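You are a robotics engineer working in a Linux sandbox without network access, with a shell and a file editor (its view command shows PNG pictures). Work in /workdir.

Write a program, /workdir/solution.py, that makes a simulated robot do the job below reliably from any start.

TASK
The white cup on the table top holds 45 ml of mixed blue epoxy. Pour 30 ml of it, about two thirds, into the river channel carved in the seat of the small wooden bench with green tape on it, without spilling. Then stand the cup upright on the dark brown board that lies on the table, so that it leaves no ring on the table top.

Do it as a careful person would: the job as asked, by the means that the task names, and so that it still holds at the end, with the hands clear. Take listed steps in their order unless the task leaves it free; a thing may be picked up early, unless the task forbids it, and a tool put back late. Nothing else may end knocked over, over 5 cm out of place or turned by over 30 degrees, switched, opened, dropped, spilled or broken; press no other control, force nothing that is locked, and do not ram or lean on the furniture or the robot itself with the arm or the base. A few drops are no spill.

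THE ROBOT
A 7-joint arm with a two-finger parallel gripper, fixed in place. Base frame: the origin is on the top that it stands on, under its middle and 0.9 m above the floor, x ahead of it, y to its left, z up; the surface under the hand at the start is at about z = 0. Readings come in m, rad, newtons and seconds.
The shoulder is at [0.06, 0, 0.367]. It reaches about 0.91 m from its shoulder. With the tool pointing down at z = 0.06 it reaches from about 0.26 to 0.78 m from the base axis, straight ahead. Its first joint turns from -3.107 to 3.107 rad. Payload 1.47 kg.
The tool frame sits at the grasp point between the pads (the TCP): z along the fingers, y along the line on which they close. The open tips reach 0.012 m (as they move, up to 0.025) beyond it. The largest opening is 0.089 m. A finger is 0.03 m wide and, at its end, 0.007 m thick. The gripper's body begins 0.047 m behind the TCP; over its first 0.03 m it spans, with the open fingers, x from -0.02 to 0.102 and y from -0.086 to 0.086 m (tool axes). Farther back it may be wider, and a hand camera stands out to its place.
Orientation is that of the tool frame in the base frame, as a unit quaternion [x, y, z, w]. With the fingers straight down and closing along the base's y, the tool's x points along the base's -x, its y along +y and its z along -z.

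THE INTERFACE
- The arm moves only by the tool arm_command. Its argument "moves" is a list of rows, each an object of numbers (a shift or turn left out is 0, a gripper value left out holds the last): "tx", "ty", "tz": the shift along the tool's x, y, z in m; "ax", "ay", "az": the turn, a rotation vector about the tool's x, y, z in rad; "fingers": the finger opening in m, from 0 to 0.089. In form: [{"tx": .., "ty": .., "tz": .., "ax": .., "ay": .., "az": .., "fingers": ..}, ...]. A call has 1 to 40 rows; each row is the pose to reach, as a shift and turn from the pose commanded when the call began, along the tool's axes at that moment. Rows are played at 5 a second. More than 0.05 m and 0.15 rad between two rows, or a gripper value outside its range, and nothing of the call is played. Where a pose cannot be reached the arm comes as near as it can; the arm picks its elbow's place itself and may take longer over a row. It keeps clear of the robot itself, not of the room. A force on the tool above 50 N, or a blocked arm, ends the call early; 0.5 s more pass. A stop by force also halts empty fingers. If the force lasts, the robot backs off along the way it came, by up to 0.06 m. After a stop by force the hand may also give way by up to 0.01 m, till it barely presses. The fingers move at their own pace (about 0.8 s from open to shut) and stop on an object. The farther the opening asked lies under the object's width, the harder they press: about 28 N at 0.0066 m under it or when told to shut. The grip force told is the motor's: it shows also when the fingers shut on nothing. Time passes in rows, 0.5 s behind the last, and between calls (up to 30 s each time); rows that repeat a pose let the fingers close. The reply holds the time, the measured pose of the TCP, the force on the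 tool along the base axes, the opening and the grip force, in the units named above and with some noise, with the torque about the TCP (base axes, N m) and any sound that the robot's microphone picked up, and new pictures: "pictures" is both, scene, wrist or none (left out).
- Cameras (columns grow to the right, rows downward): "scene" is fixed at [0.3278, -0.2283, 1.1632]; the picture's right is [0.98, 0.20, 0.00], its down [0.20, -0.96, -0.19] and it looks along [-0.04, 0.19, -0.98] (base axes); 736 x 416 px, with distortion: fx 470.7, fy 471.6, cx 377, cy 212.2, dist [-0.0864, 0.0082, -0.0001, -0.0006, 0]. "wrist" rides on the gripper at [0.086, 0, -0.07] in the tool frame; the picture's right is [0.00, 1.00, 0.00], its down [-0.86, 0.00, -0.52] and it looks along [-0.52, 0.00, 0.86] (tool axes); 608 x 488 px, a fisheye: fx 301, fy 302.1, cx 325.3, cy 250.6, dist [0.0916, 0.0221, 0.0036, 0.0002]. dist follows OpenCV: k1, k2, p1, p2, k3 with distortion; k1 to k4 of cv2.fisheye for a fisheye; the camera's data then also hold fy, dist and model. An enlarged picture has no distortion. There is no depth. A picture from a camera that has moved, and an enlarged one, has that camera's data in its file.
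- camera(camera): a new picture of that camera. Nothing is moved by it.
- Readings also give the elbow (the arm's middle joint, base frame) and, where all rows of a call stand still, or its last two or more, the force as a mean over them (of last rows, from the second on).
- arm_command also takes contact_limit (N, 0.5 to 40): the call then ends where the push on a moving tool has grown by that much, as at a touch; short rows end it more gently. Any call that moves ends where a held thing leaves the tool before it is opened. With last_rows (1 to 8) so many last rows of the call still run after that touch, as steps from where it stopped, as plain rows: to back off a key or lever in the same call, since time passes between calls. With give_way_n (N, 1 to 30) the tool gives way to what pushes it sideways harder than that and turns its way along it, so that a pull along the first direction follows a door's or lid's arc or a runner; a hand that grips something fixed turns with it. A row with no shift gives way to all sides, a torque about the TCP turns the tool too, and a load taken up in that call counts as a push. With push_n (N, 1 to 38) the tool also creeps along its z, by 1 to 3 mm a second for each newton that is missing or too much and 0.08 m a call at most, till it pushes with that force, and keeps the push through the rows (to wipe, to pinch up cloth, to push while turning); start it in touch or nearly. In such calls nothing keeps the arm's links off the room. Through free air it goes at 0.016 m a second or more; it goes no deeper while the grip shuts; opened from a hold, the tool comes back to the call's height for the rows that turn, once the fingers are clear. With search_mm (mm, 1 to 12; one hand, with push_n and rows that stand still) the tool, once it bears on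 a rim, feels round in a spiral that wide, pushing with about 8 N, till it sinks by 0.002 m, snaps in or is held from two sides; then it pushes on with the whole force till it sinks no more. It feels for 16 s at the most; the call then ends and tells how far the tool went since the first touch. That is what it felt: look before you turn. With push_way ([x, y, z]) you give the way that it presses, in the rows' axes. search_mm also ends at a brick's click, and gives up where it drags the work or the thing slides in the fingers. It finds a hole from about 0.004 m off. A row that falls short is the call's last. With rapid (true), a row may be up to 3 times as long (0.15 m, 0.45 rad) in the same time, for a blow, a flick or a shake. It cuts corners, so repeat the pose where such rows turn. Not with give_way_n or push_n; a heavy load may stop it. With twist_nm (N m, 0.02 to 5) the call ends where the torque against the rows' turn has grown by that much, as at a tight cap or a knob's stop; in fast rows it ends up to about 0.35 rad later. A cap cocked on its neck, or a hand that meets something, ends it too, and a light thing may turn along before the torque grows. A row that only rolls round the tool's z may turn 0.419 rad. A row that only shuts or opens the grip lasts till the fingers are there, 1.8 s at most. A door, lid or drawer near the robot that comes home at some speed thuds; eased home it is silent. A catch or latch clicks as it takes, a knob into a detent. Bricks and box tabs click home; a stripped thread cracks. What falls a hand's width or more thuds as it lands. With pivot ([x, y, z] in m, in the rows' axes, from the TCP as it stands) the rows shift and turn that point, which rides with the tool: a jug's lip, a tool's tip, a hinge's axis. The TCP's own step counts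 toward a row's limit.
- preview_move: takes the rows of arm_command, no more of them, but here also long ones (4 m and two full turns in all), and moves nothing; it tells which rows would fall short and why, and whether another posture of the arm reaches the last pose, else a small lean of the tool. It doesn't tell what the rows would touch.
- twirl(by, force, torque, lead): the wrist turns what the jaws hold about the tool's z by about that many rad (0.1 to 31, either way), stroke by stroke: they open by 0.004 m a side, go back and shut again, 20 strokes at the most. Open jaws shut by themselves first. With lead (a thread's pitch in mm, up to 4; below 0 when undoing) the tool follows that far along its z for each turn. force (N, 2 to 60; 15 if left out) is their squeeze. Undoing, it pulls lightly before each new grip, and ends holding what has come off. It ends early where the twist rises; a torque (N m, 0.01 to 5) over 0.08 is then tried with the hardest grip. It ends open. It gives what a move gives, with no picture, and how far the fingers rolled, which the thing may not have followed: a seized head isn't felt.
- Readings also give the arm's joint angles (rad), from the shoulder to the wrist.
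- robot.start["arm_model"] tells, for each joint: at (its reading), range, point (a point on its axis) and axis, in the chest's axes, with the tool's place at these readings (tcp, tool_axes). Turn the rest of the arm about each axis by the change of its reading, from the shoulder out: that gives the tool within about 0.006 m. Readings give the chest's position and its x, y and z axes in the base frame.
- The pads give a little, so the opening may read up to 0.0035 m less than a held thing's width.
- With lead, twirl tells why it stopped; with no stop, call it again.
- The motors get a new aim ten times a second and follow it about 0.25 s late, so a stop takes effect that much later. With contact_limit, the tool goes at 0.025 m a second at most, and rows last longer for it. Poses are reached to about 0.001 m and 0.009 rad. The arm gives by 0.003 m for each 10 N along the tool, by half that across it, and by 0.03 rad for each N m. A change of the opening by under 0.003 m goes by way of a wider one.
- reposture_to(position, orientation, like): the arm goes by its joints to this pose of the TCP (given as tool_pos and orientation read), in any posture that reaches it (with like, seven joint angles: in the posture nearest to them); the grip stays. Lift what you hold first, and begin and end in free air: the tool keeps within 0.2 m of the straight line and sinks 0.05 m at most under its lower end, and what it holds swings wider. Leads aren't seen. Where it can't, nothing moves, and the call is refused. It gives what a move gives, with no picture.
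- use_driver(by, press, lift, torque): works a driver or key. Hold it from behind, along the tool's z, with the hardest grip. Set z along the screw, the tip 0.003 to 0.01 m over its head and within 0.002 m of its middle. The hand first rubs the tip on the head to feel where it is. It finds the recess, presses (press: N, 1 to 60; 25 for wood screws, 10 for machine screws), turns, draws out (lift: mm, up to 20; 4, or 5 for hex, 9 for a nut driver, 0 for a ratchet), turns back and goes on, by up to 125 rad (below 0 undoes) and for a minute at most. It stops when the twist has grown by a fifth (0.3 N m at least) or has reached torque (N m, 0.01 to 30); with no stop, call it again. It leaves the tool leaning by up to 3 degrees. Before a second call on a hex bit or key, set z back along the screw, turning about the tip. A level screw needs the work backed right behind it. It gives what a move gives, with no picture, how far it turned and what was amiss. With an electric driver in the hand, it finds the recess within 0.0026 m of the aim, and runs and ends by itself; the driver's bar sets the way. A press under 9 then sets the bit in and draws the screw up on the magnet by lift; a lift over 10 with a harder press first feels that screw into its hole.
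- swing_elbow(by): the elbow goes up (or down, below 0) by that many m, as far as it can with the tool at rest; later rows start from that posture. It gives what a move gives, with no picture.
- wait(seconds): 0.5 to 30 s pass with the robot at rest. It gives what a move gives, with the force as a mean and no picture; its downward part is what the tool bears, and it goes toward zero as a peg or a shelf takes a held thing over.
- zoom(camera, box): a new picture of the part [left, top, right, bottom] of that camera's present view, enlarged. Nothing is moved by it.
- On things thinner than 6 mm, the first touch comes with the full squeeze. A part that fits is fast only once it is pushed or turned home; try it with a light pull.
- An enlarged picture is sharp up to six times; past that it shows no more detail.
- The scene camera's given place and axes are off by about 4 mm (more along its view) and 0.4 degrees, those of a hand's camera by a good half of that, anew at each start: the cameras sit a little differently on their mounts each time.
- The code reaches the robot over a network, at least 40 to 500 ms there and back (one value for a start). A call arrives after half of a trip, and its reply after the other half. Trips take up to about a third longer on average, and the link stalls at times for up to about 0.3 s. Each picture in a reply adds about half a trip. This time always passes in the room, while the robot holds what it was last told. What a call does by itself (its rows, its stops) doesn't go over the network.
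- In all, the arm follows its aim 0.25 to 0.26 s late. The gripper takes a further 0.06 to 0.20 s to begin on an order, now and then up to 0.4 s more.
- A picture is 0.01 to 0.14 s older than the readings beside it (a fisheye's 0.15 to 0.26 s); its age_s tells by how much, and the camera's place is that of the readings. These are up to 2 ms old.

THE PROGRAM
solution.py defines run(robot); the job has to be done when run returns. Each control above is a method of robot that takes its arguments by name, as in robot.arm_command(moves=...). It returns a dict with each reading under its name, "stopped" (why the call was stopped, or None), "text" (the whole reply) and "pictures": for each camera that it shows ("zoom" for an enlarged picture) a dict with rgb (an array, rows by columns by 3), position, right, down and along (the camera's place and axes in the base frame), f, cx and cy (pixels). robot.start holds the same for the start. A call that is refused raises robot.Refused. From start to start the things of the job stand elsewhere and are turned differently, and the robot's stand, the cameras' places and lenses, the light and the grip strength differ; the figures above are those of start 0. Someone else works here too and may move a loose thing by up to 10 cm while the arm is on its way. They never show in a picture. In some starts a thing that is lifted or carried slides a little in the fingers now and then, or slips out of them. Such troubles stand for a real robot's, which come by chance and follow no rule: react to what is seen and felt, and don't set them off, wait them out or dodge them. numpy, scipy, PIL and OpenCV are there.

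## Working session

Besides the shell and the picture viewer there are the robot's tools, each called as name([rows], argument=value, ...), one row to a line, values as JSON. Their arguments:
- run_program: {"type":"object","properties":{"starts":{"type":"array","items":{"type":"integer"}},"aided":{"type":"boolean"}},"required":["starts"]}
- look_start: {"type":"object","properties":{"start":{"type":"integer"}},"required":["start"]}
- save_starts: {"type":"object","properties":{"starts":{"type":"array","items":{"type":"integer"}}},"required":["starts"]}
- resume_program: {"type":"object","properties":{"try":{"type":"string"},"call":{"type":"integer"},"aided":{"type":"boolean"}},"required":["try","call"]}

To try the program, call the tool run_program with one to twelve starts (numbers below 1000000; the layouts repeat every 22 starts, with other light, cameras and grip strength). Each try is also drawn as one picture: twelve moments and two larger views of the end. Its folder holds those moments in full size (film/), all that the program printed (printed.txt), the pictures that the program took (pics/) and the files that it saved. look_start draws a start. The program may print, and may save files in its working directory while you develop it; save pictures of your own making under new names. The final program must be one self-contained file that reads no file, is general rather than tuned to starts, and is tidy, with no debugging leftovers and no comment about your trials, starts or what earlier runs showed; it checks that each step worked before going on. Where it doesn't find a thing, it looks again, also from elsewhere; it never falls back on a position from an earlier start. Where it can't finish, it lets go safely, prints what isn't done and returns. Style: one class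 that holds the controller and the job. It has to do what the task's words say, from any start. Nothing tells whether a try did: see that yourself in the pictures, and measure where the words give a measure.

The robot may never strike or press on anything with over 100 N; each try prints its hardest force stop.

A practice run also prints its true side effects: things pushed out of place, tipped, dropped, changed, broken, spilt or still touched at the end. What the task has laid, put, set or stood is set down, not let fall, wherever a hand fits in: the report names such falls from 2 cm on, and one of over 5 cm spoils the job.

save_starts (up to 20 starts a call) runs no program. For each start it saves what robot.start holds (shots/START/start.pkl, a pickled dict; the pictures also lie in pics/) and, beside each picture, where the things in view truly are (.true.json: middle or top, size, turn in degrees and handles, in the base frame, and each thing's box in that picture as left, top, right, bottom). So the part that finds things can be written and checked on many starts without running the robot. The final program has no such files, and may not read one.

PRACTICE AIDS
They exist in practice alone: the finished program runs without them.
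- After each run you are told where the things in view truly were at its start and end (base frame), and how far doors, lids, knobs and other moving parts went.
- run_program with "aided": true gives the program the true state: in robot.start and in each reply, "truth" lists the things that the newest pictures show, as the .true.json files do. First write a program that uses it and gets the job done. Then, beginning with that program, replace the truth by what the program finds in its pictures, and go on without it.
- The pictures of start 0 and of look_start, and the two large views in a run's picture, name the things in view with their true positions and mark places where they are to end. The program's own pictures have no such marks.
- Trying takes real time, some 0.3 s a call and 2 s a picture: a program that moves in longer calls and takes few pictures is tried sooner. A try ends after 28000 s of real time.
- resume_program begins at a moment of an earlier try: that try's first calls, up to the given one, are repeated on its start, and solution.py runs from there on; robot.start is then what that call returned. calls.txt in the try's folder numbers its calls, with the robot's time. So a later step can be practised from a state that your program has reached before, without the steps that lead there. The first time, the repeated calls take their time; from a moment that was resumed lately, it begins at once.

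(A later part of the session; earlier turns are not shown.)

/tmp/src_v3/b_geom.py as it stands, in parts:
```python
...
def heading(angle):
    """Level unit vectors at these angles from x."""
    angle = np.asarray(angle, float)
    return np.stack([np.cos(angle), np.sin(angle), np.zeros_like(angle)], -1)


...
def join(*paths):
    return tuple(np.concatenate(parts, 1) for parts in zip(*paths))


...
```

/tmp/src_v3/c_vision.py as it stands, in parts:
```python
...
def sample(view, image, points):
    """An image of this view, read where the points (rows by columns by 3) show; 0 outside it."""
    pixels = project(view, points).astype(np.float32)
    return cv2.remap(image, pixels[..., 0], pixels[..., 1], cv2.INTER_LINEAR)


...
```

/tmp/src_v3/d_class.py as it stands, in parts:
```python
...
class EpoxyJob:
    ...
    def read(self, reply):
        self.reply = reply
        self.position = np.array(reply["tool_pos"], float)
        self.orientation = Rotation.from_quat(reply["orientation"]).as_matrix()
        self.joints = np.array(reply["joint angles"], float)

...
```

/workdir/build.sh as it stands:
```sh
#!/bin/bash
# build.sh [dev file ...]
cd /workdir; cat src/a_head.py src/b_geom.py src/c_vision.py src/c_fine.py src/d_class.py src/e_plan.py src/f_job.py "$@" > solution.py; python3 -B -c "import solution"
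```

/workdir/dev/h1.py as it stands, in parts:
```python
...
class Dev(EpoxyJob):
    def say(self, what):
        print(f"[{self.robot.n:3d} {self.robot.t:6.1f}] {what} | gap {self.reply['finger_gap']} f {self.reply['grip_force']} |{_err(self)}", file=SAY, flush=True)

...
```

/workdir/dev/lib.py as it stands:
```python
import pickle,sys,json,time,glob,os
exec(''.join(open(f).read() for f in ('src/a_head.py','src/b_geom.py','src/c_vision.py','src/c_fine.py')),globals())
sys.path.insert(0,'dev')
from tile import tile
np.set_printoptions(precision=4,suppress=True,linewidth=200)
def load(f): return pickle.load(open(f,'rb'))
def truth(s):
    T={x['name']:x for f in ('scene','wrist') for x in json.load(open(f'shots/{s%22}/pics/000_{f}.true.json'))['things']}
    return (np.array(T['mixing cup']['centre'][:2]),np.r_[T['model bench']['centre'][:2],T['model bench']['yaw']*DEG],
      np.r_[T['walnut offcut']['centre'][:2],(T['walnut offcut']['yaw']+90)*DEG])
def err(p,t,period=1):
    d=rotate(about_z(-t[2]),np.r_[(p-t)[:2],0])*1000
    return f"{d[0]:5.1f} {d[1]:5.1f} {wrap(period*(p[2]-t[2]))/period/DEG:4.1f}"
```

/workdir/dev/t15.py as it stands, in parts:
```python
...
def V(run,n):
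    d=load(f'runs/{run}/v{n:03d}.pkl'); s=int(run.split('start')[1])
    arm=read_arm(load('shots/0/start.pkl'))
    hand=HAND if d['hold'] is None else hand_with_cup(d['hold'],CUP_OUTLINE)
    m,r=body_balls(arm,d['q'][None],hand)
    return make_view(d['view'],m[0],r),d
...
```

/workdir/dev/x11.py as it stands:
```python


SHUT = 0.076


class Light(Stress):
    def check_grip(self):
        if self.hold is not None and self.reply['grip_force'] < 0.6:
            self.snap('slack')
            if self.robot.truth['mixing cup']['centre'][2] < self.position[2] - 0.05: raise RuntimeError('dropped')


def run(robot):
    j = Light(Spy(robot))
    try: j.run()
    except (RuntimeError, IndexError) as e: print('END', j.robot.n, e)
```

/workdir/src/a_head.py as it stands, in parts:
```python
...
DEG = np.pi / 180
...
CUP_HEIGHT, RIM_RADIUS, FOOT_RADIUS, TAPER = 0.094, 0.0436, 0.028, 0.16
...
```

```bash
cd /workdir; cat > dev/x12.py <<'E'
PITCHES = np.array([45, 37]) * DEG
STANDOFF = 0.07
E
cat > dev/snaps.py <<'E'
import sys,re,glob
for d in sorted(glob.glob(f'runs/{sys.argv[1]}_start*'),key=lambda d:int(d.split('start')[1])):
    o=[];last=None;t=open(d+'/say.txt').read()
    for m in re.finditer(r'\] (shut|lifted|bench|untilted|board|low|slack) \[(.*?)\] t(\d+) f([\d.]+)',t):
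        v=[int(float(x)) for x in m.group(2).split()]+[int(m.group(3))]
        if last is None or max(abs(a-b) for a,b in zip(v,last))>1: o.append(f"{m.group(1)[0]}({v[0]},{v[2]},{v[3]}° f{m.group(4)})"); last=v
        else: o.append('.')
    print(d.split('_')[1],re.findall(r'pitch \d+',t),' '.join(o))
E
./build.sh dev/h1.py dev/x10.py dev/x11.py dev/x12.py
```

```text
(no output)
```

run_program(starts=[0,6,8,10,12,14,20], aided=true)

```text
start 0: the program ran to its end; ended at 121 s after 61 calls; force stops 0; side effects: mixing cup is still touched; picture: runs/026_start0/film.png
truly, at the start (base frame, m): mixing cup middle [0.636, 0.121, 0.047], turned 14.0 degrees; model bench middle [0.336, -0.207, 0.1], turned 95.0 degrees; walnut offcut middle [0.325, 0.252, 0.01], turned 3.0 degrees; long tape strip middle [0.385, -0.142, 0.178], turned 95.0 degrees
truly, at the end (base frame, m): mixing cup middle [0.314, 0.272, 0.294], turned 98.0 degrees; model bench middle [0.336, -0.207, 0.1], turned 95.0 degrees; walnut offcut middle [0.325, 0.252, 0.01], turned 3.0 degrees; long tape strip middle [0.385, -0.142, 0.178], turned 95.0 degrees
truly, parts that move: rasp disc turns from 0 (shut) to 360 (open) degrees: 0 at the start, 0 to 0 on the way, 0 at the end; cam clamp lever turns from 0 (shut) to 90 (open) degrees: 0 at the start, 0 to 0 on the way, 0 at the end; grinder switch slides from 0 (shut) to 12 (open) mm: 0 at the start, 0 to 0 on the way, 0 at the end; tape tail turns from -8 (shut) to 120 (open) degrees: 0 at the start, 0 to 0 on the way, 0 at the end
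13 open [-1. -0.  1.] t0 f0.2
stopped 49 stopped in row 15: the held thing left the tool; t
52 bench [11. -0. -7.] t8 f1.0
kept

start 6: the program ran to its end; ended at 13 s after 5 calls; force stops 0; side effects: none; picture: runs/026_start6/film.png
truly, at the start (base frame, m): mixing cup middle [0.48, 0.026, 0.047], turned -2.0 degrees; model bench middle [0.55, 0.484, 0.1], turned 51.0 degrees; walnut offcut middle [0.854, 0.259, 0.01], turned 120.0 degrees; short tape strip middle [0.531, 0.353, 0.183], turned 51.0 degrees; long tape strip middle [0.63, 0.497, 0.178], turned 51.0 degrees
truly, at the end (base frame, m): mixing cup middle [0.48, 0.026, 0.047], turned -2.0 degrees; model bench middle [0.55, 0.484, 0.1], turned 51.0 degrees; walnut offcut middle [0.854, 0.259, 0.01], turned 120.0 degrees; rasp disc middle [0.276, 0.053, 0.101], turned to 0.0 degrees (shut 0.0, open 360.0); cam clamp lever middle [0.387, -0.074, 0.016], turned to 0.0 degrees (shut 0.0, open 90.0); short tape strip middle [0.531, 0.353, 0.183], turned 51.0 degrees
truly, parts that move: rasp disc turns from 0 (shut) to 360 (open) degrees: 0 at the start, 0 to 0 on the way, 0 at the end; cam clamp lever turns from 0 (shut) to 90 (open) degrees: 0 at the start, 0 to 0 on the way, 0 at the end
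END 5 the way down to the cup has changed

start 8: the program ran to its end; ended at 16 s after 5 calls; force stops 0; side effects: none; picture: runs/026_start8/film.png
truly, at the start (base frame, m): mixing cup middle [0.625, -0.221, 0.047], turned -14.0 degrees; model bench middle [0.762, -0.046, 0.1], turned 166.0 degrees; walnut offcut middle [0.639, -0.341, 0.01], turned -93.0 degrees
truly, at the end (base frame, m): mixing cup middle [0.625, -0.221, 0.047], turned -14.0 degrees; model bench middle [0.762, -0.046, 0.1], turned 166.0 degrees; walnut offcut middle [0.639, -0.341, 0.01], turned -93.0 degrees; long tape strip middle [0.719, 0.039, 0.178], turned 166.0 degrees; short tape strip middle [0.89, -0.012, 0.183], turned 166.0 degrees
END 5 the way down to the cup has changed

start 10: the program ran to its end; ended at 18 s after 5 calls; force stops 0; side effects: none; picture: runs/026_start10/film.png
truly, at the start (base frame, m): mixing cup middle [0.586, 0.027, 0.047], turned -91.0 degrees; model bench middle [0.251, -0.23, 0.1], turned 9.0 degrees; walnut offcut middle [0.371, 0.096, 0.01], turned 169.0 degrees
truly, at the end (base frame, m): mixing cup middle [0.586, 0.027, 0.047], turned -91.0 degrees; model bench middle [0.251, -0.23, 0.1], turned 9.0 degrees; walnut offcut middle [0.371, 0.096, 0.01], turned 169.0 degrees; rasp disc middle [0.767, -0.143, 0.101], turned to 0.0 degrees (shut 0.0, open 360.0); cam clamp lever middle [0.778, 0.026, 0.016], turned to 0.0 degrees (shut 0.0, open 90.0)
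truly, parts that move: rasp disc turns from 0 (shut) to 360 (open) degrees: 0 at the start, 0 to 0 on the way, 0 at the end; cam clamp lever turns from 0 (shut) to 90 (open) degrees: 0 at the start, 0 to 0 on the way, 0 at the end
END 5 the way down to the cup has changed

start 12: the program ran to its end; ended at 15 s after 5 calls; force stops 0; side effects: none; picture: runs/026_start12/film.png
truly, at the start (base frame, m): mixing cup middle [0.3, -0.468, 0.047], turned -172.0 degrees; model bench middle [0.55, -0.642, 0.1], turned -136.0 degrees; walnut offcut middle [0.19, -0.624, 0.01], turned 23.0 degrees; rasp disc middle [0.124, -0.205, 0.101], turned to 0.0 degrees (shut 0.0, open 360.0)
truly, at the end (base frame, m): mixing cup middle [0.3, -0.468, 0.047], turned -172.0 degrees; model bench middle [0.55, -0.642, 0.1], turned -136.0 degrees; walnut offcut middle [0.19, -0.624, 0.01], turned 23.0 degrees; long tape strip middle [0.469, -0.643, 0.178], turned -136.0 degrees; rasp disc middle [0.124, -0.205, 0.101], turned to 0.0 degrees (shut 0.0, open 360.0); short tape strip middle [0.587, -0.517, 0.183], turned -136.0 degrees; angle grinder middle [0.236, -0.158, 0.043], turned 23.0 degrees
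truly, parts that move: rasp disc turns from 0 (shut) to 360 (open) degrees: 0 at the start, 0 to 0 on the way, 0 at the end; cam clamp lever turns from 0 (shut) to 90 (open) degrees: 0 at the start, 0 to 0 on the way, 0 at the end
END 5 the way down to the cup has changed

start 14: the program ran to its end; ended at 13 s after 5 calls; force stops 0; side effects: none; picture: runs/026_start14/film.png
truly, at the start (base frame, m): mixing cup middle [0.465, 0.027, 0.047], turned 48.0 degrees; model bench middle [0.336, -0.379, 0.1], turned 72.0 degrees; walnut offcut middle [0.292, 0.319, 0.01], turned 73.0 degrees; long tape strip middle [0.423, -0.339, 0.178], turned 72.0 degrees; short tape strip middle [0.363, -0.509, 0.183], turned 72.0 degrees
truly, at the end (base frame, m): mixing cup middle [0.465, 0.027, 0.047], turned 48.0 degrees; model bench middle [0.336, -0.379, 0.1], turned 72.0 degrees; walnut offcut middle [0.292, 0.319, 0.01], turned 73.0 degrees
END 5 the way down to the cup has changed

start 20: the program ran to its end; ended at 13 s after 5 calls; force stops 0; side effects: none; picture: runs/026_start20/film.png
truly, at the start (base frame, m): mixing cup middle [0.866, -0.204, 0.047], turned 96.0 degrees; model bench middle [0.952, 0.022, 0.1], turned 15.0 degrees; walnut offcut middle [0.672, -0.269, 0.01], turned -7.0 degrees; rasp disc middle [0.333, -0.057, 0.101], turned to 0.0 degrees (shut 0.0, open 360.0)
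truly, at the end (base frame, m): mixing cup middle [0.866, -0.204, 0.047], turned 96.0 degrees; model bench middle [0.952, 0.022, 0.1], turned 15.0 degrees; walnut offcut middle [0.672, -0.269, 0.01], turned -7.0 degrees; short tape strip middle [0.86, -0.078, 0.183], turned 15.0 degrees; long tape strip middle [1.028, -0.015, 0.178], turned 15.0 degrees
truly, parts that move: rasp disc turns from 0 (shut) to 360 (open) degrees: 0 at the start, 0 to 0 on the way, 0 at the end
END 5 the way down to the cup has changed
```

```bash
cd /workdir; for r in 024 025 026; do python3 dev/snaps.py $r; echo; done
```

```text
start0 ['pitch 16'] s(2,-1,0° f9.2) . . . b(1,-8,6° f6.8) . b(1,-3,8° f5.2) . b(4,-11,10° f2.6) . .
start6 ['pitch 16'] s(2,0,0° f6.4) l(3,6,8° f3.3) . . b(7,8,10° f5.8) . b(16,16,15° f2.5) .
start8 ['pitch 16'] s(0,-1,0° f8.7) . . u(3,1,2° f5.5) b(2,4,4° f4.8)
start10 ['pitch 16'] s(2,0,0° f6.6) . b(6,6,10° f2.6) . b(12,6,10° f6.2) . b(13,9,12° f3.8) u(17,11,15° f3.0) b(17,13,17° f2.5) . u(20,20,23° f2.7) .
start12 ['pitch 16'] s(2,-1,0° f6.4) . . u(2,1,1° f5.5) b(1,5,5° f3.9) . b(11,11,11° f3.4) . . b(15,12,14° f3.1) u(17,13,15° f5.9) b(18,17,17° f4.5)
start14 ['pitch 16'] s(1,-1,0° f8.1) . . .
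start20 ['pitch 16'] s(1,-2,0° f6.8) . . . b(3,-1,1° f5.0) . . . b(1,3,3° f4.3) . u(2,4,7° f3.5) .

start0 ['pitch 16'] s(0,0,0° f2.0) l(1,-1,2° f1.5) . . . l(0,-1,5° f1.4) b(0,-1,8° f1.5) . . . . b(2,-2,11° f1.4)
start6 ['pitch 16'] s(1,0,0° f1.9) . b(0,0,3° f1.5) . b(1,-1,10° f1.5) l(7,-3,11° f1.3) . . . s(28,-52,19° f0.2)
start8 ['pitch 16'] s(-1,-1,0° f3.1) . . u(1,0,1° f3.1) . . . . . . . .
start10 ['pitch 16'] s(1,0,0° f2.7) . b(-1,-1,1° f2.5) u(1,-1,3° f1.8) . l(2,-1,9° f1.5) b(6,-2,10° f1.1) . . b(12,-4,12° f1.8) . .
start12 ['pitch 16'] s(2,0,0° f1.8) . . . b(1,0,4° f1.7) . b(0,-1,7° f1.9) u(2,-1,10° f0.8) . b(8,-2,10° f0.9) . b(12,-4,11° f1.4)
start14 ['pitch 16'] s(2,-1,0° f3.1) . . u(4,-1,4° f1.4) . . . . . . . .
start20 ['pitch 16'] s(1,-1,0° f2.5) l(2,-1,1° f2.1) . . . . b(2,-2,4° f2.0) . . b(3,-2,7° f2.0) u(5,-3,10° f1.9) .

start0 ['pitch 37'] s(-1,0,0° f2.8) . . . . l(1,-1,2° f2.1) . . . b(11,-7,8° f1.0) . .
start6 ['pitch 37'] 
start8 ['pitch 37'] 
start10 ['pitch 37'] 
start12 ['pitch 37'] 
start14 ['pitch 37'] 
start20 ['pitch 37'] 
```

```bash
cd /workdir; cat > dev/t33.py <<'E'
exec(open('dev/t15.py').read().split("def draw_board")[0])
ims=[]
for a in sys.argv[1:]:
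    r,n=a.split(':'); v,d=V(r,int(n))
    att=d['R']@d['hold'][1].T; foot=d['pos']-att@d['hold'][0]
    t=d['truth']['mixing cup']; print(a,np.round((np.array(t['centre'])-foot-0.047*att[:,2])@att*1000,1),t['tilt'],np.round((v['position']-foot)@att*1000,1))
    ang=np.arange(720)*0.5*DEG; off=np.arange(-100,60)*0.0001
    P=foot+CUP_HEIGHT*att[:,2]+(heading(ang)@att.T)[None]*(RIM_RADIUS+off)[:,None,None]
    im=sample(v,v['rgb'],P)[::-1,:,::-1].copy(); im[59,::8]=(0,0,255)
    ims.append(cv2.resize(im,None,fx=2,fy=1.3))
cv2.imwrite('out/a.png',np.vstack(ims))
E
python3 dev/t33.py 025_start0:12 025_start6:12 025_start8:15 025_start10:15 025_start12:22 022_start3:14
```

```text
025_start0:12 [-0.1  0.1  0.2] 0 [-52.2   0.5 159.5]
025_start6:12 [ 0.8  0.3 -0.2] 0 [-52.2   0.3 159.3]
025_start8:15 [-1.1  0.  -0.8] 0 [-53.1  -2.  159.4]
025_start10:15 [ 0.8 -0.1 -0.2] 0 [-53.5  -0.5 159.6]
025_start12:22 [ 1.2  0.4 -0.4] 0 [-53.2   0.3 159.6]
022_start3:14 [-0.9 -0.6 -1. ] 0 [ -5.2   0.4 175.5]
```

View /workdir/out/a.png

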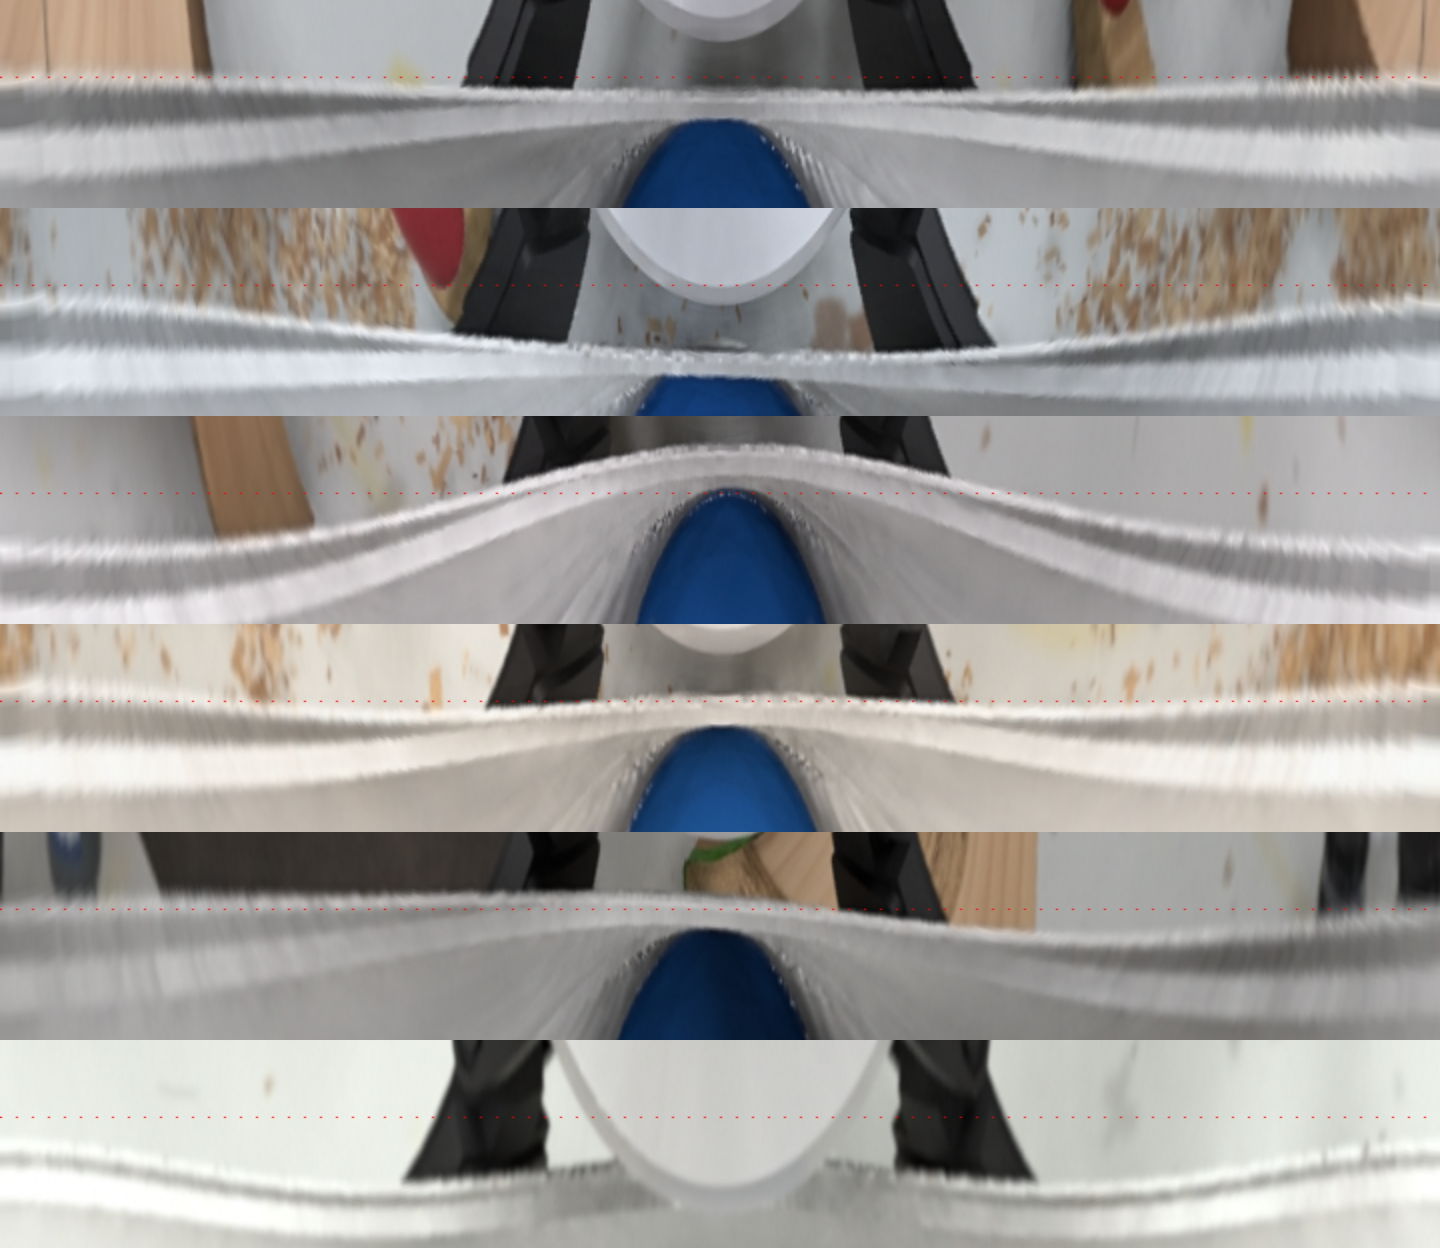

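```bash
cd /workdir; wc -l src/*; cat build.sh; cat src/a_head.py src/b_geom.py
```

```text
   83 src/a_head.py
  261 src/b_geom.py
  189 src/c_fine.py
  216 src/c_vision.py
  277 src/d_class.py
  169 src/e_plan.py
  267 src/f_job.py
 1462 total
#!/bin/bash
# build.sh [dev file ...]
cd /workdir; cat src/a_head.py src/b_geom.py src/c_vision.py src/c_fine.py src/d_class.py src/e_plan.py src/f_job.py "$@" > solution.py; python3 -B -c "import solution"
"""Pour 30 ml of epoxy into the bench's river channel, then stand the cup on the dark board."""

from contextlib import suppress

import cv2
import numpy as np
from scipy import fft, ndimage
from scipy.optimize import least_squares
from scipy.spatial.transform import Rotation, Slerp

# Lengths are in m, angles in rad and volumes in ml. A place on the table is (x, y, yaw).
UP = np.array([0.0, 0.0, 1.0])
DEG = np.pi / 180

# The cup. Its frame has the origin under the middle of its foot and z along its axis.
CUP_HEIGHT, RIM_RADIUS, FOOT_RADIUS, TAPER = 0.094, 0.0436, 0.028, 0.16
FULL_ML, POUR_ML = 45.0, 30.0
# Height and radius of the epoxy's surface in the full cup, and how they change with each ml.
POOL_FULL, POOL_PER_ML = np.array([0.02, 0.02955]), np.array([0.000385, 0.000058])
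# Edges (+) and plain bands (-) on the rim: tenths of a mm inside its outer edge, and a weight.
RIM_EDGES = ((0, 0.5), (24, 0.5), (38, -0.4), (48, 0.4), (62, -0.4))

# The bench and the board. Their frames have the origin in the middle and x along the length.
SEAT_HALF, SEAT_HEIGHT = np.array([0.148, 0.072]), 0.2
CHANNEL = np.array([(-0.126, -0.071), (-0.104, -0.041), (-0.076, -0.019), (-0.041, -0.003),
                    (-0.002, 0.007), (0.029, -0.004), (0.054, -0.028), (0.074, -0.051),
                    (0.089, -0.071)])
CHANNEL_HALF, CHANNEL_DEPTH = 0.018, 0.0095
BOARD_HALF, BOARD_HEIGHT = np.array([0.177, 0.0365]), 0.019

# The grip: the pads' upper edges meet the cup's wall well below the rim, which would crack.
GRIP_HEIGHT = 0.071
GRIP_IN_TOOL = np.array([0.015, 0.0, 0.005])
PITCHES = np.array([16]) * DEG
OPEN, SHUT = 0.089, 0.072
PAD_EDGE = np.linspace((0.015, 0, -0.02), (0.015, 0, 0.016), 37)
# Where the cup slides to a narrower part, the fingers close by TIGHTEN, their least step that does
# not open them first. The cup is soft, and cracks when it is pressed in by over MOST_SQUEEZE.
TIGHTEN, MOST_SQUEEZE = 0.0031, 0.009
STANDOFF = 0.05
CARRY_HEIGHT = 0.255
CLEAR_HEIGHT = 0.355

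# The pour: the tilt at which so many ml stay in the cup after a dwell of so many seconds.
LEFT_ML = (6, 11, 15, 20, 26, 33, 45)
TILTS = np.array([83.5, 80.7, 78.6, 76.5, 74.3, 72, 68]) * DEG
DWELL = 8
# The cup is tipped over one finger, so that its weight does not twist it between the pads.
POUR_SIDE = 80 * DEG
AIM_TILT, DRIP_TILT, LAST_TILT = 45 * DEG, 55 * DEG, 83 * DEG
TOLERANCE_ML = 2.5

# The robot as rows of balls: (joint, from, to, radius), from the shoulder with all joints at zero.
LINKS = (
    (0, (0, 0, -0.22), (0, 0, 0), 0.06),
    (1, (0, 0.085, 0), (0, 0.085, 0.12), 0.05),
    (2, (0, 0, 0.13), (0.0525, 0, 0.293), 0.055),
    (2, (0.0525, -0.07, 0.293), (0.0525, -0.07, 0.293), 0.055),
    (3, (-0.025, -0.07, 0.37), (-0.025, -0.07, 0.37), 0.05),
    (3, (-0.025, 0, 0.37), (-0.025, 0, 0.48), 0.05),
    (4, (-0.025, -0.04, 0.53), (-0.025, -0.065, 0.58), 0.036),
    (5, (-0.025, -0.055, 0.6355), (-0.025, 0.012, 0.6355), 0.048),
    (5, (-0.063, 0, 0.63), (-0.063, 0, 0.63), 0.05),
    (5, (-0.101, 0, 0.625), (-0.101, 0, 0.72), 0.049),
)
# The hand as balls in the tool frame: (x, y, z, radius).
HAND = np.array([(0, 0, -0.08, 0.04), (0, 0, -0.12, 0.044), (0.086, 0, -0.075, 0.027),
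                 (0.06, 0, -0.11, 0.025)]
                + [(0, side * y, z, r) for side in (-1, 1) for y, z, r in
                   ((0.046, 0.002, 0.017), (0.054, -0.025, 0.02), (0.066, -0.052, 0.022),
                    (0.05, -0.08, 0.022))])
CUP_BALLS = np.array([(0, 0, 0.034, 0.034), (0, 0, 0.066, 0.04)]
                     + [(r * np.cos(a), r * np.sin(a), z, 0.002)
                        for r, z in ((FOOT_RADIUS, 0.002), (RIM_RADIUS, CUP_HEIGHT))
                        for a in np.arange(8) * np.pi / 4])
CUP_OUTLINE = np.vstack([CUP_BALLS, (0, 0, CUP_HEIGHT, 0.037)])
# The robot's own stand: a plate (middle, half sizes, top) and a mast with a box on top.
PLATE = ((-0.012, 0.04, 0.0), (0.14, 0.172), 0.1)
MAST = (-0.107, 0.169)
STRAIGHT_ELBOW, WRIST_LENGTH, WRIST_REACH = 0.4, 0.247, 0.72

# The space over the table in which other things may lie, as a grid of cells.
ROOM_CORNER, ROOM_CELL, ROOM_SHAPE = np.array([-0.4, -1.0, 0.005]), 0.0125, (124, 161, 20)


# ---------------------------------------------------------------- geometry

def wrap(angle):
    return (angle + np.pi) % (2 * np.pi) - np.pi


def heading(angle):
    """Level unit vectors at these angles from x."""
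    angle = np.asarray(angle, float)
    return np.stack([np.cos(angle), np.sin(angle), np.zeros_like(angle)], -1)


def turn(vectors):
    """Rotation matrices of an array of rotation vectors."""
    vectors = np.asarray(vectors, float)
    return Rotation.from_rotvec(vectors.reshape(-1, 3)).as_matrix().reshape(*vectors.shape, 3)


def about_z(angle):
    return turn(np.asarray(angle, float)[..., None] * UP)


def rotate(matrices, vectors):
    return (matrices @ np.asarray(vectors)[..., None])[..., 0]


def on_thing(place, local, height):
    """Base frame points of points (x, y) in the frame of a thing at this place."""
    c, s = np.cos(place[2]), np.sin(place[2])
    x, y = np.asarray(local)[..., 0], np.asarray(local)[..., 1]
    return np.stack([place[0] + c * x - s * y, place[1] + s * x + c * y, height + 0 * x], -1)


def in_thing(place, points):
    """The x and y of base frame points in the frame of a thing at this place."""
    c, s = np.cos(place[2]), np.sin(place[2])
    dx, dy = points[..., 0] - place[0], points[..., 1] - place[1]
    return c * dx + s * dy, c * dy - s * dx


def box_distance(points, place, half, top):
    """Signed distance from a box that stands on the table."""
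    x, y = in_thing(place, points)
    out = np.stack([abs(x) - half[0], abs(y) - half[1], points[..., 2] - top])
    return np.sqrt((np.maximum(out, 0) ** 2).sum(0)) + np.minimum(out.max(0), 0)


def post_distance(points, middle, radius, bottom, top):
    """Signed distance from an upright cylinder."""
    side = np.hypot(points[..., 0] - middle[0], points[..., 1] - middle[1]) - radius
    end = np.maximum(points[..., 2] - top, bottom - points[..., 2])
    return np.hypot(np.maximum(side, 0), np.maximum(end, 0)) + np.minimum(np.maximum(side, end), 0)


def steps(reach, step):
    return np.arange(-round(reach / step), round(reach / step) + 1) * step


def grid(half, step):
    """Points (x, y) that cover a rectangle about the origin, as rows by columns by 2."""
    return np.stack(np.meshgrid(steps(half[0], step), steps(half[1], step)), -1)


def ring(radius, height, count=48):
    return radius * heading(np.arange(count) * 2 * np.pi / count) + height * UP


def outline(half):
    """Points (x, y) round a rectangle about the origin, and the outward normal at each."""
    points, normals = [], []
    for normal in np.array([(1, 0), (0, 1), (-1, 0), (0, -1)]):
        along = abs(normal[::-1])
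        points.append(normal * half + steps(half @ along - 0.006, 0.006)[:, None] * along)
        normals.append(normal + 0 * points[-1])
    return np.vstack(points), np.vstack(normals)


def pool_of(volume):
    """Height and radius of the epoxy's surface in the upright cup."""
    return POOL_FULL + POOL_PER_ML * (volume - FULL_ML)


def along_channel(share):
    """Point and direction of the channel's middle line, at a share of its length."""
    run = np.r_[0, np.cumsum(np.linalg.norm(np.diff(CHANNEL, axis=0), axis=1))]

    def point(s):
        return np.stack([np.interp(s, run / run[-1], column) for column in CHANNEL.T], -1)

    way = point(share + 0.04) - point(share - 0.04)
    return point(share), np.arctan2(way[..., 1], way[..., 0])


def along_board(board, point):
    """The spot for a cup, on the middle line of the board's top, that is nearest to a point."""
    return on_thing(board, (np.clip(in_thing(board, point)[0], -0.14, 0.14), 0), BOARD_HEIGHT)


def channel_distance(local):
    """Distance of points of the seat from the channel's middle line."""
    offsets, runs = local[..., None, :] - CHANNEL[:-1], np.diff(CHANNEL, axis=0)
    share = np.clip((offsets * runs).sum(-1) / (runs ** 2).sum(-1), 0, 1)
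    return np.linalg.norm(offsets - share[..., None] * runs, axis=-1).min(-1)


def shortfall(value, enough):
    """0 where a margin is enough, rising to 1 where it is nil."""
    return np.maximum(1 - value / enough, 0) ** 2


# ---------------------------------------------------------------- the arm's kinematics

def link_frames(arm, joints):
    """For rows of joint angles: each link's rotation and shift, and the joints' axes and points."""
    rotation = np.broadcast_to(np.eye(3), (len(joints), 3, 3))
    shift = np.zeros((len(joints), 3))
    frames, axes, points = [], [], []
    for axis, point, angle in zip(arm["axes"], arm["points"], joints.T):
        axes.append(rotation @ axis)
        points.append(rotation @ point + shift)
        cross = np.cross(np.eye(3), axis)
        angle = angle[:, None, None]
        rotation = rotation @ (np.eye(3) + np.sin(angle) * cross
                               + (1 - np.cos(angle)) * (cross @ cross))
        shift = points[-1] - rotation @ point
        frames.append((rotation, shift))
    return frames, np.stack(axes, 1), np.stack(points, 1)


def read_arm(start):
    """The arm's axes, tool and balls with all joints at zero, in the base frame."""
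    model = start["arm_model"]
    axes = np.array(model["axis"])
    chest = np.array(start["chest position"])
    arm = {"axes": axes / np.linalg.norm(axes, axis=1, keepdims=True),
           "points": np.array(model["point"]) + chest}
    frames, axes, points = link_frames(arm, -np.array([model["at"]]))
    rotation, shift = frames[-1][0][0], frames[-1][1][0]
    tool = Rotation.from_matrix(np.array(model["tool_axes"]).T).as_matrix()
    balls = np.array([(joint, *(points[0, 0] + middle), radius) for joint, a, b, radius in LINKS
                      for middle in np.linspace(a, b, 1 + int(np.ceil(
                          np.linalg.norm(np.subtract(a, b)) / 0.055)))])
    return {"axes": axes[0], "points": points[0], "limits": np.array(model["range"]),
            "tcp": rotation @ (model["tcp"] + chest) + shift, "tool": rotation @ tool,
            "owner": balls[:, 0].astype(int), "balls": balls[:, 1:]}


def tool_pose(arm, joints):
    rotation, shift = link_frames(arm, joints)[0][-1]
    return rotation @ arm["tcp"] + shift, rotation @ arm["tool"]


def step_toward(arm, joints, position, orientation, damping=1e-5):
    """The least joint motion toward tool poses, as the arm makes it, and the error before it."""
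    frames, axes, points = link_frames(arm, joints)
    rotation, shift = frames[-1]
    tcp = rotation @ arm["tcp"] + shift
    off = orientation @ (rotation @ arm["tool"]).transpose(0, 2, 1)
    twist = np.stack([off[:, 2, 1] - off[:, 1, 2], off[:, 0, 2] - off[:, 2, 0],
                      off[:, 1, 0] - off[:, 0, 1]], 1) / 2
    angle = np.arctan2(np.linalg.norm(twist, axis=1), (np.trace(off, axis1=1, axis2=2) - 1) / 2)
    twist *= (angle / np.maximum(np.sin(angle), 1e-9))[:, None]
    error = np.concatenate([position - tcp, twist], 1)
    effect = np.concatenate([np.cross(axes, tcp[:, None] - points), axes], 2)
    normal = effect.transpose(0, 2, 1) @ effect + damping * np.eye(6)
    motion = (effect @ np.linalg.solve(normal, error[..., None]))[..., 0]
    return np.clip(motion, -0.4, 0.4), np.linalg.norm(error[:, :3], axis=1) + 0.15 * angle


def body_balls(arm, joints, hand):
    """Middles of the links' balls, then of the hand's, for rows of joint angles; and the radii."""
    frames = link_frames(arm, joints)[0]
    in_zero = np.vstack([arm["balls"][:, :3], arm["tcp"] + hand[:, :3] @ arm["tool"].T])
    owner = np.r_[arm["owner"], np.full(len(hand), 6)]
    middles = [in_zero[owner == joint] @ rotation.transpose(0, 2, 1) + shift[:, None]
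               for joint, (rotation, shift) in enumerate(frames)]
    return np.concatenate(middles, 1), np.r_[arm["balls"][:, 3], hand[:, 3]]


# ---------------------------------------------------------------- poses of the cup and the tool
# A hold is the tool's (position, orientation) in the cup's frame. A path is (positions,
# orientations), with one row for each candidate and one column for each step.

def hold_at(pitch):
    """The hold with the fingers pointing this far below level and the camera above the cup."""
    c, s = np.cos(pitch), np.sin(pitch)
    orientation = np.array([[s, 0, c], [0, -1, 0], [c, 0, -s]])
    return GRIP_HEIGHT * UP - orientation @ GRIP_IN_TOOL, orientation


def width_at(hold):
    """The cup's width between the pads' upper edges, before they press it in."""
    edge = hold[0] + PAD_EDGE @ hold[1].T
    return 2 * np.sqrt(((FOOT_RADIUS + TAPER * edge[:, 2]) ** 2 - edge[:, 0] ** 2).max())


def tool_for(hold, foot, attitude):
    return foot + attitude @ hold[0], attitude @ hold[1]


def hand_with_cup(hold, balls=CUP_BALLS):
    return np.vstack([HAND, np.column_stack([(balls[:, :3] - hold[0]) @ hold[1], balls[:, 3]])])


def join(*paths):
    return tuple(np.concatenate(parts, 1) for parts in zip(*paths))


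def backward(path):
    return path[0][:, ::-1], path[1][:, ::-1]


def lift_path(hold, foot, facing, heights):
    """The upright cup, at each of these heights over its foot's place."""
    feet = foot[:, None] * (1, 1, 0) + np.asarray(heights)[:, None] * UP
    return tool_for(hold, feet, about_z(facing[:, None] + 0 * feet[..., 0]))


def leave_path(hold, foot, facing):
    """The open hand, from round the standing cup, back along its fingers and then up."""
    position, orientation = tool_for(hold, foot, about_z(facing))
    back = position[:, None] - orientation[:, None, :, 2] * np.linspace(0, STANDOFF, 3)[:, None]
    rise = np.linspace(0, 1, 6)[1:, None] * (CLEAR_HEIGHT - back[:, -1:, 2:]) * UP
    positions = np.concatenate([back, back[:, -1:] + rise], 1)
    return positions, np.repeat(orientation[:, None], positions.shape[1], 1)


def carry_path(hold, shoulder, foot, facing, to_foot, to_facing, steps=14):
    """The upright cup, on an arc round the robot from one place to each of some others."""
    share = np.linspace(0, 1, steps + 1)[1:]

    def polar(point):
        x, y = point[..., 0] - shoulder[0], point[..., 1] - shoulder[1]
        return np.hypot(x, y), np.arctan2(y, x)

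    def blend(a, b):
        return a + (b - a)[:, None] * share

    (radius, bearing), (to_radius, to_bearing) = polar(foot), polar(to_foot)
    bearings = blend(bearing, to_bearing)
    across = wrap(facing - bearing)
    facings = bearings + blend(across, across + wrap(to_facing - to_bearing - across))
    feet = (shoulder * (1, 1, 0) + blend(radius, to_radius)[..., None] * heading(bearings)
            + blend(foot[2], to_foot[:, 2])[..., None] * UP)
    return tool_for(hold, feet, about_z(facings))


def tilt_path(hold, target, way, facing, tilts):
    """The cup tipped toward `way` by each tilt, its lip over the target and as low as is safe."""
    tilts = np.asarray(tilts, float)
    attitude = (turn(heading(way + np.pi / 2)[:, None] * tilts[:, None])
                @ about_z(facing)[:, None])
    lip = RIM_RADIUS * heading(way - facing) + CUP_HEIGHT * UP
    balls = np.vstack([np.column_stack([hold[0] + HAND[:, :3] @ hold[1].T, HAND[:, 3]]), CUP_BALLS])
    lowest = (attitude[..., 2, :] @ balls[:, :3].T - balls[:, 3]).min(-1)
    gap = np.interp(tilts, (0, 50 * DEG), (CARRY_HEIGHT - SEAT_HEIGHT, 0.018))
    foot = target[:, None] - rotate(attitude, lip[:, None])
    foot[..., 2] = SEAT_HEIGHT + gap - lowest
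    return tool_for(hold, foot, attitude)
```

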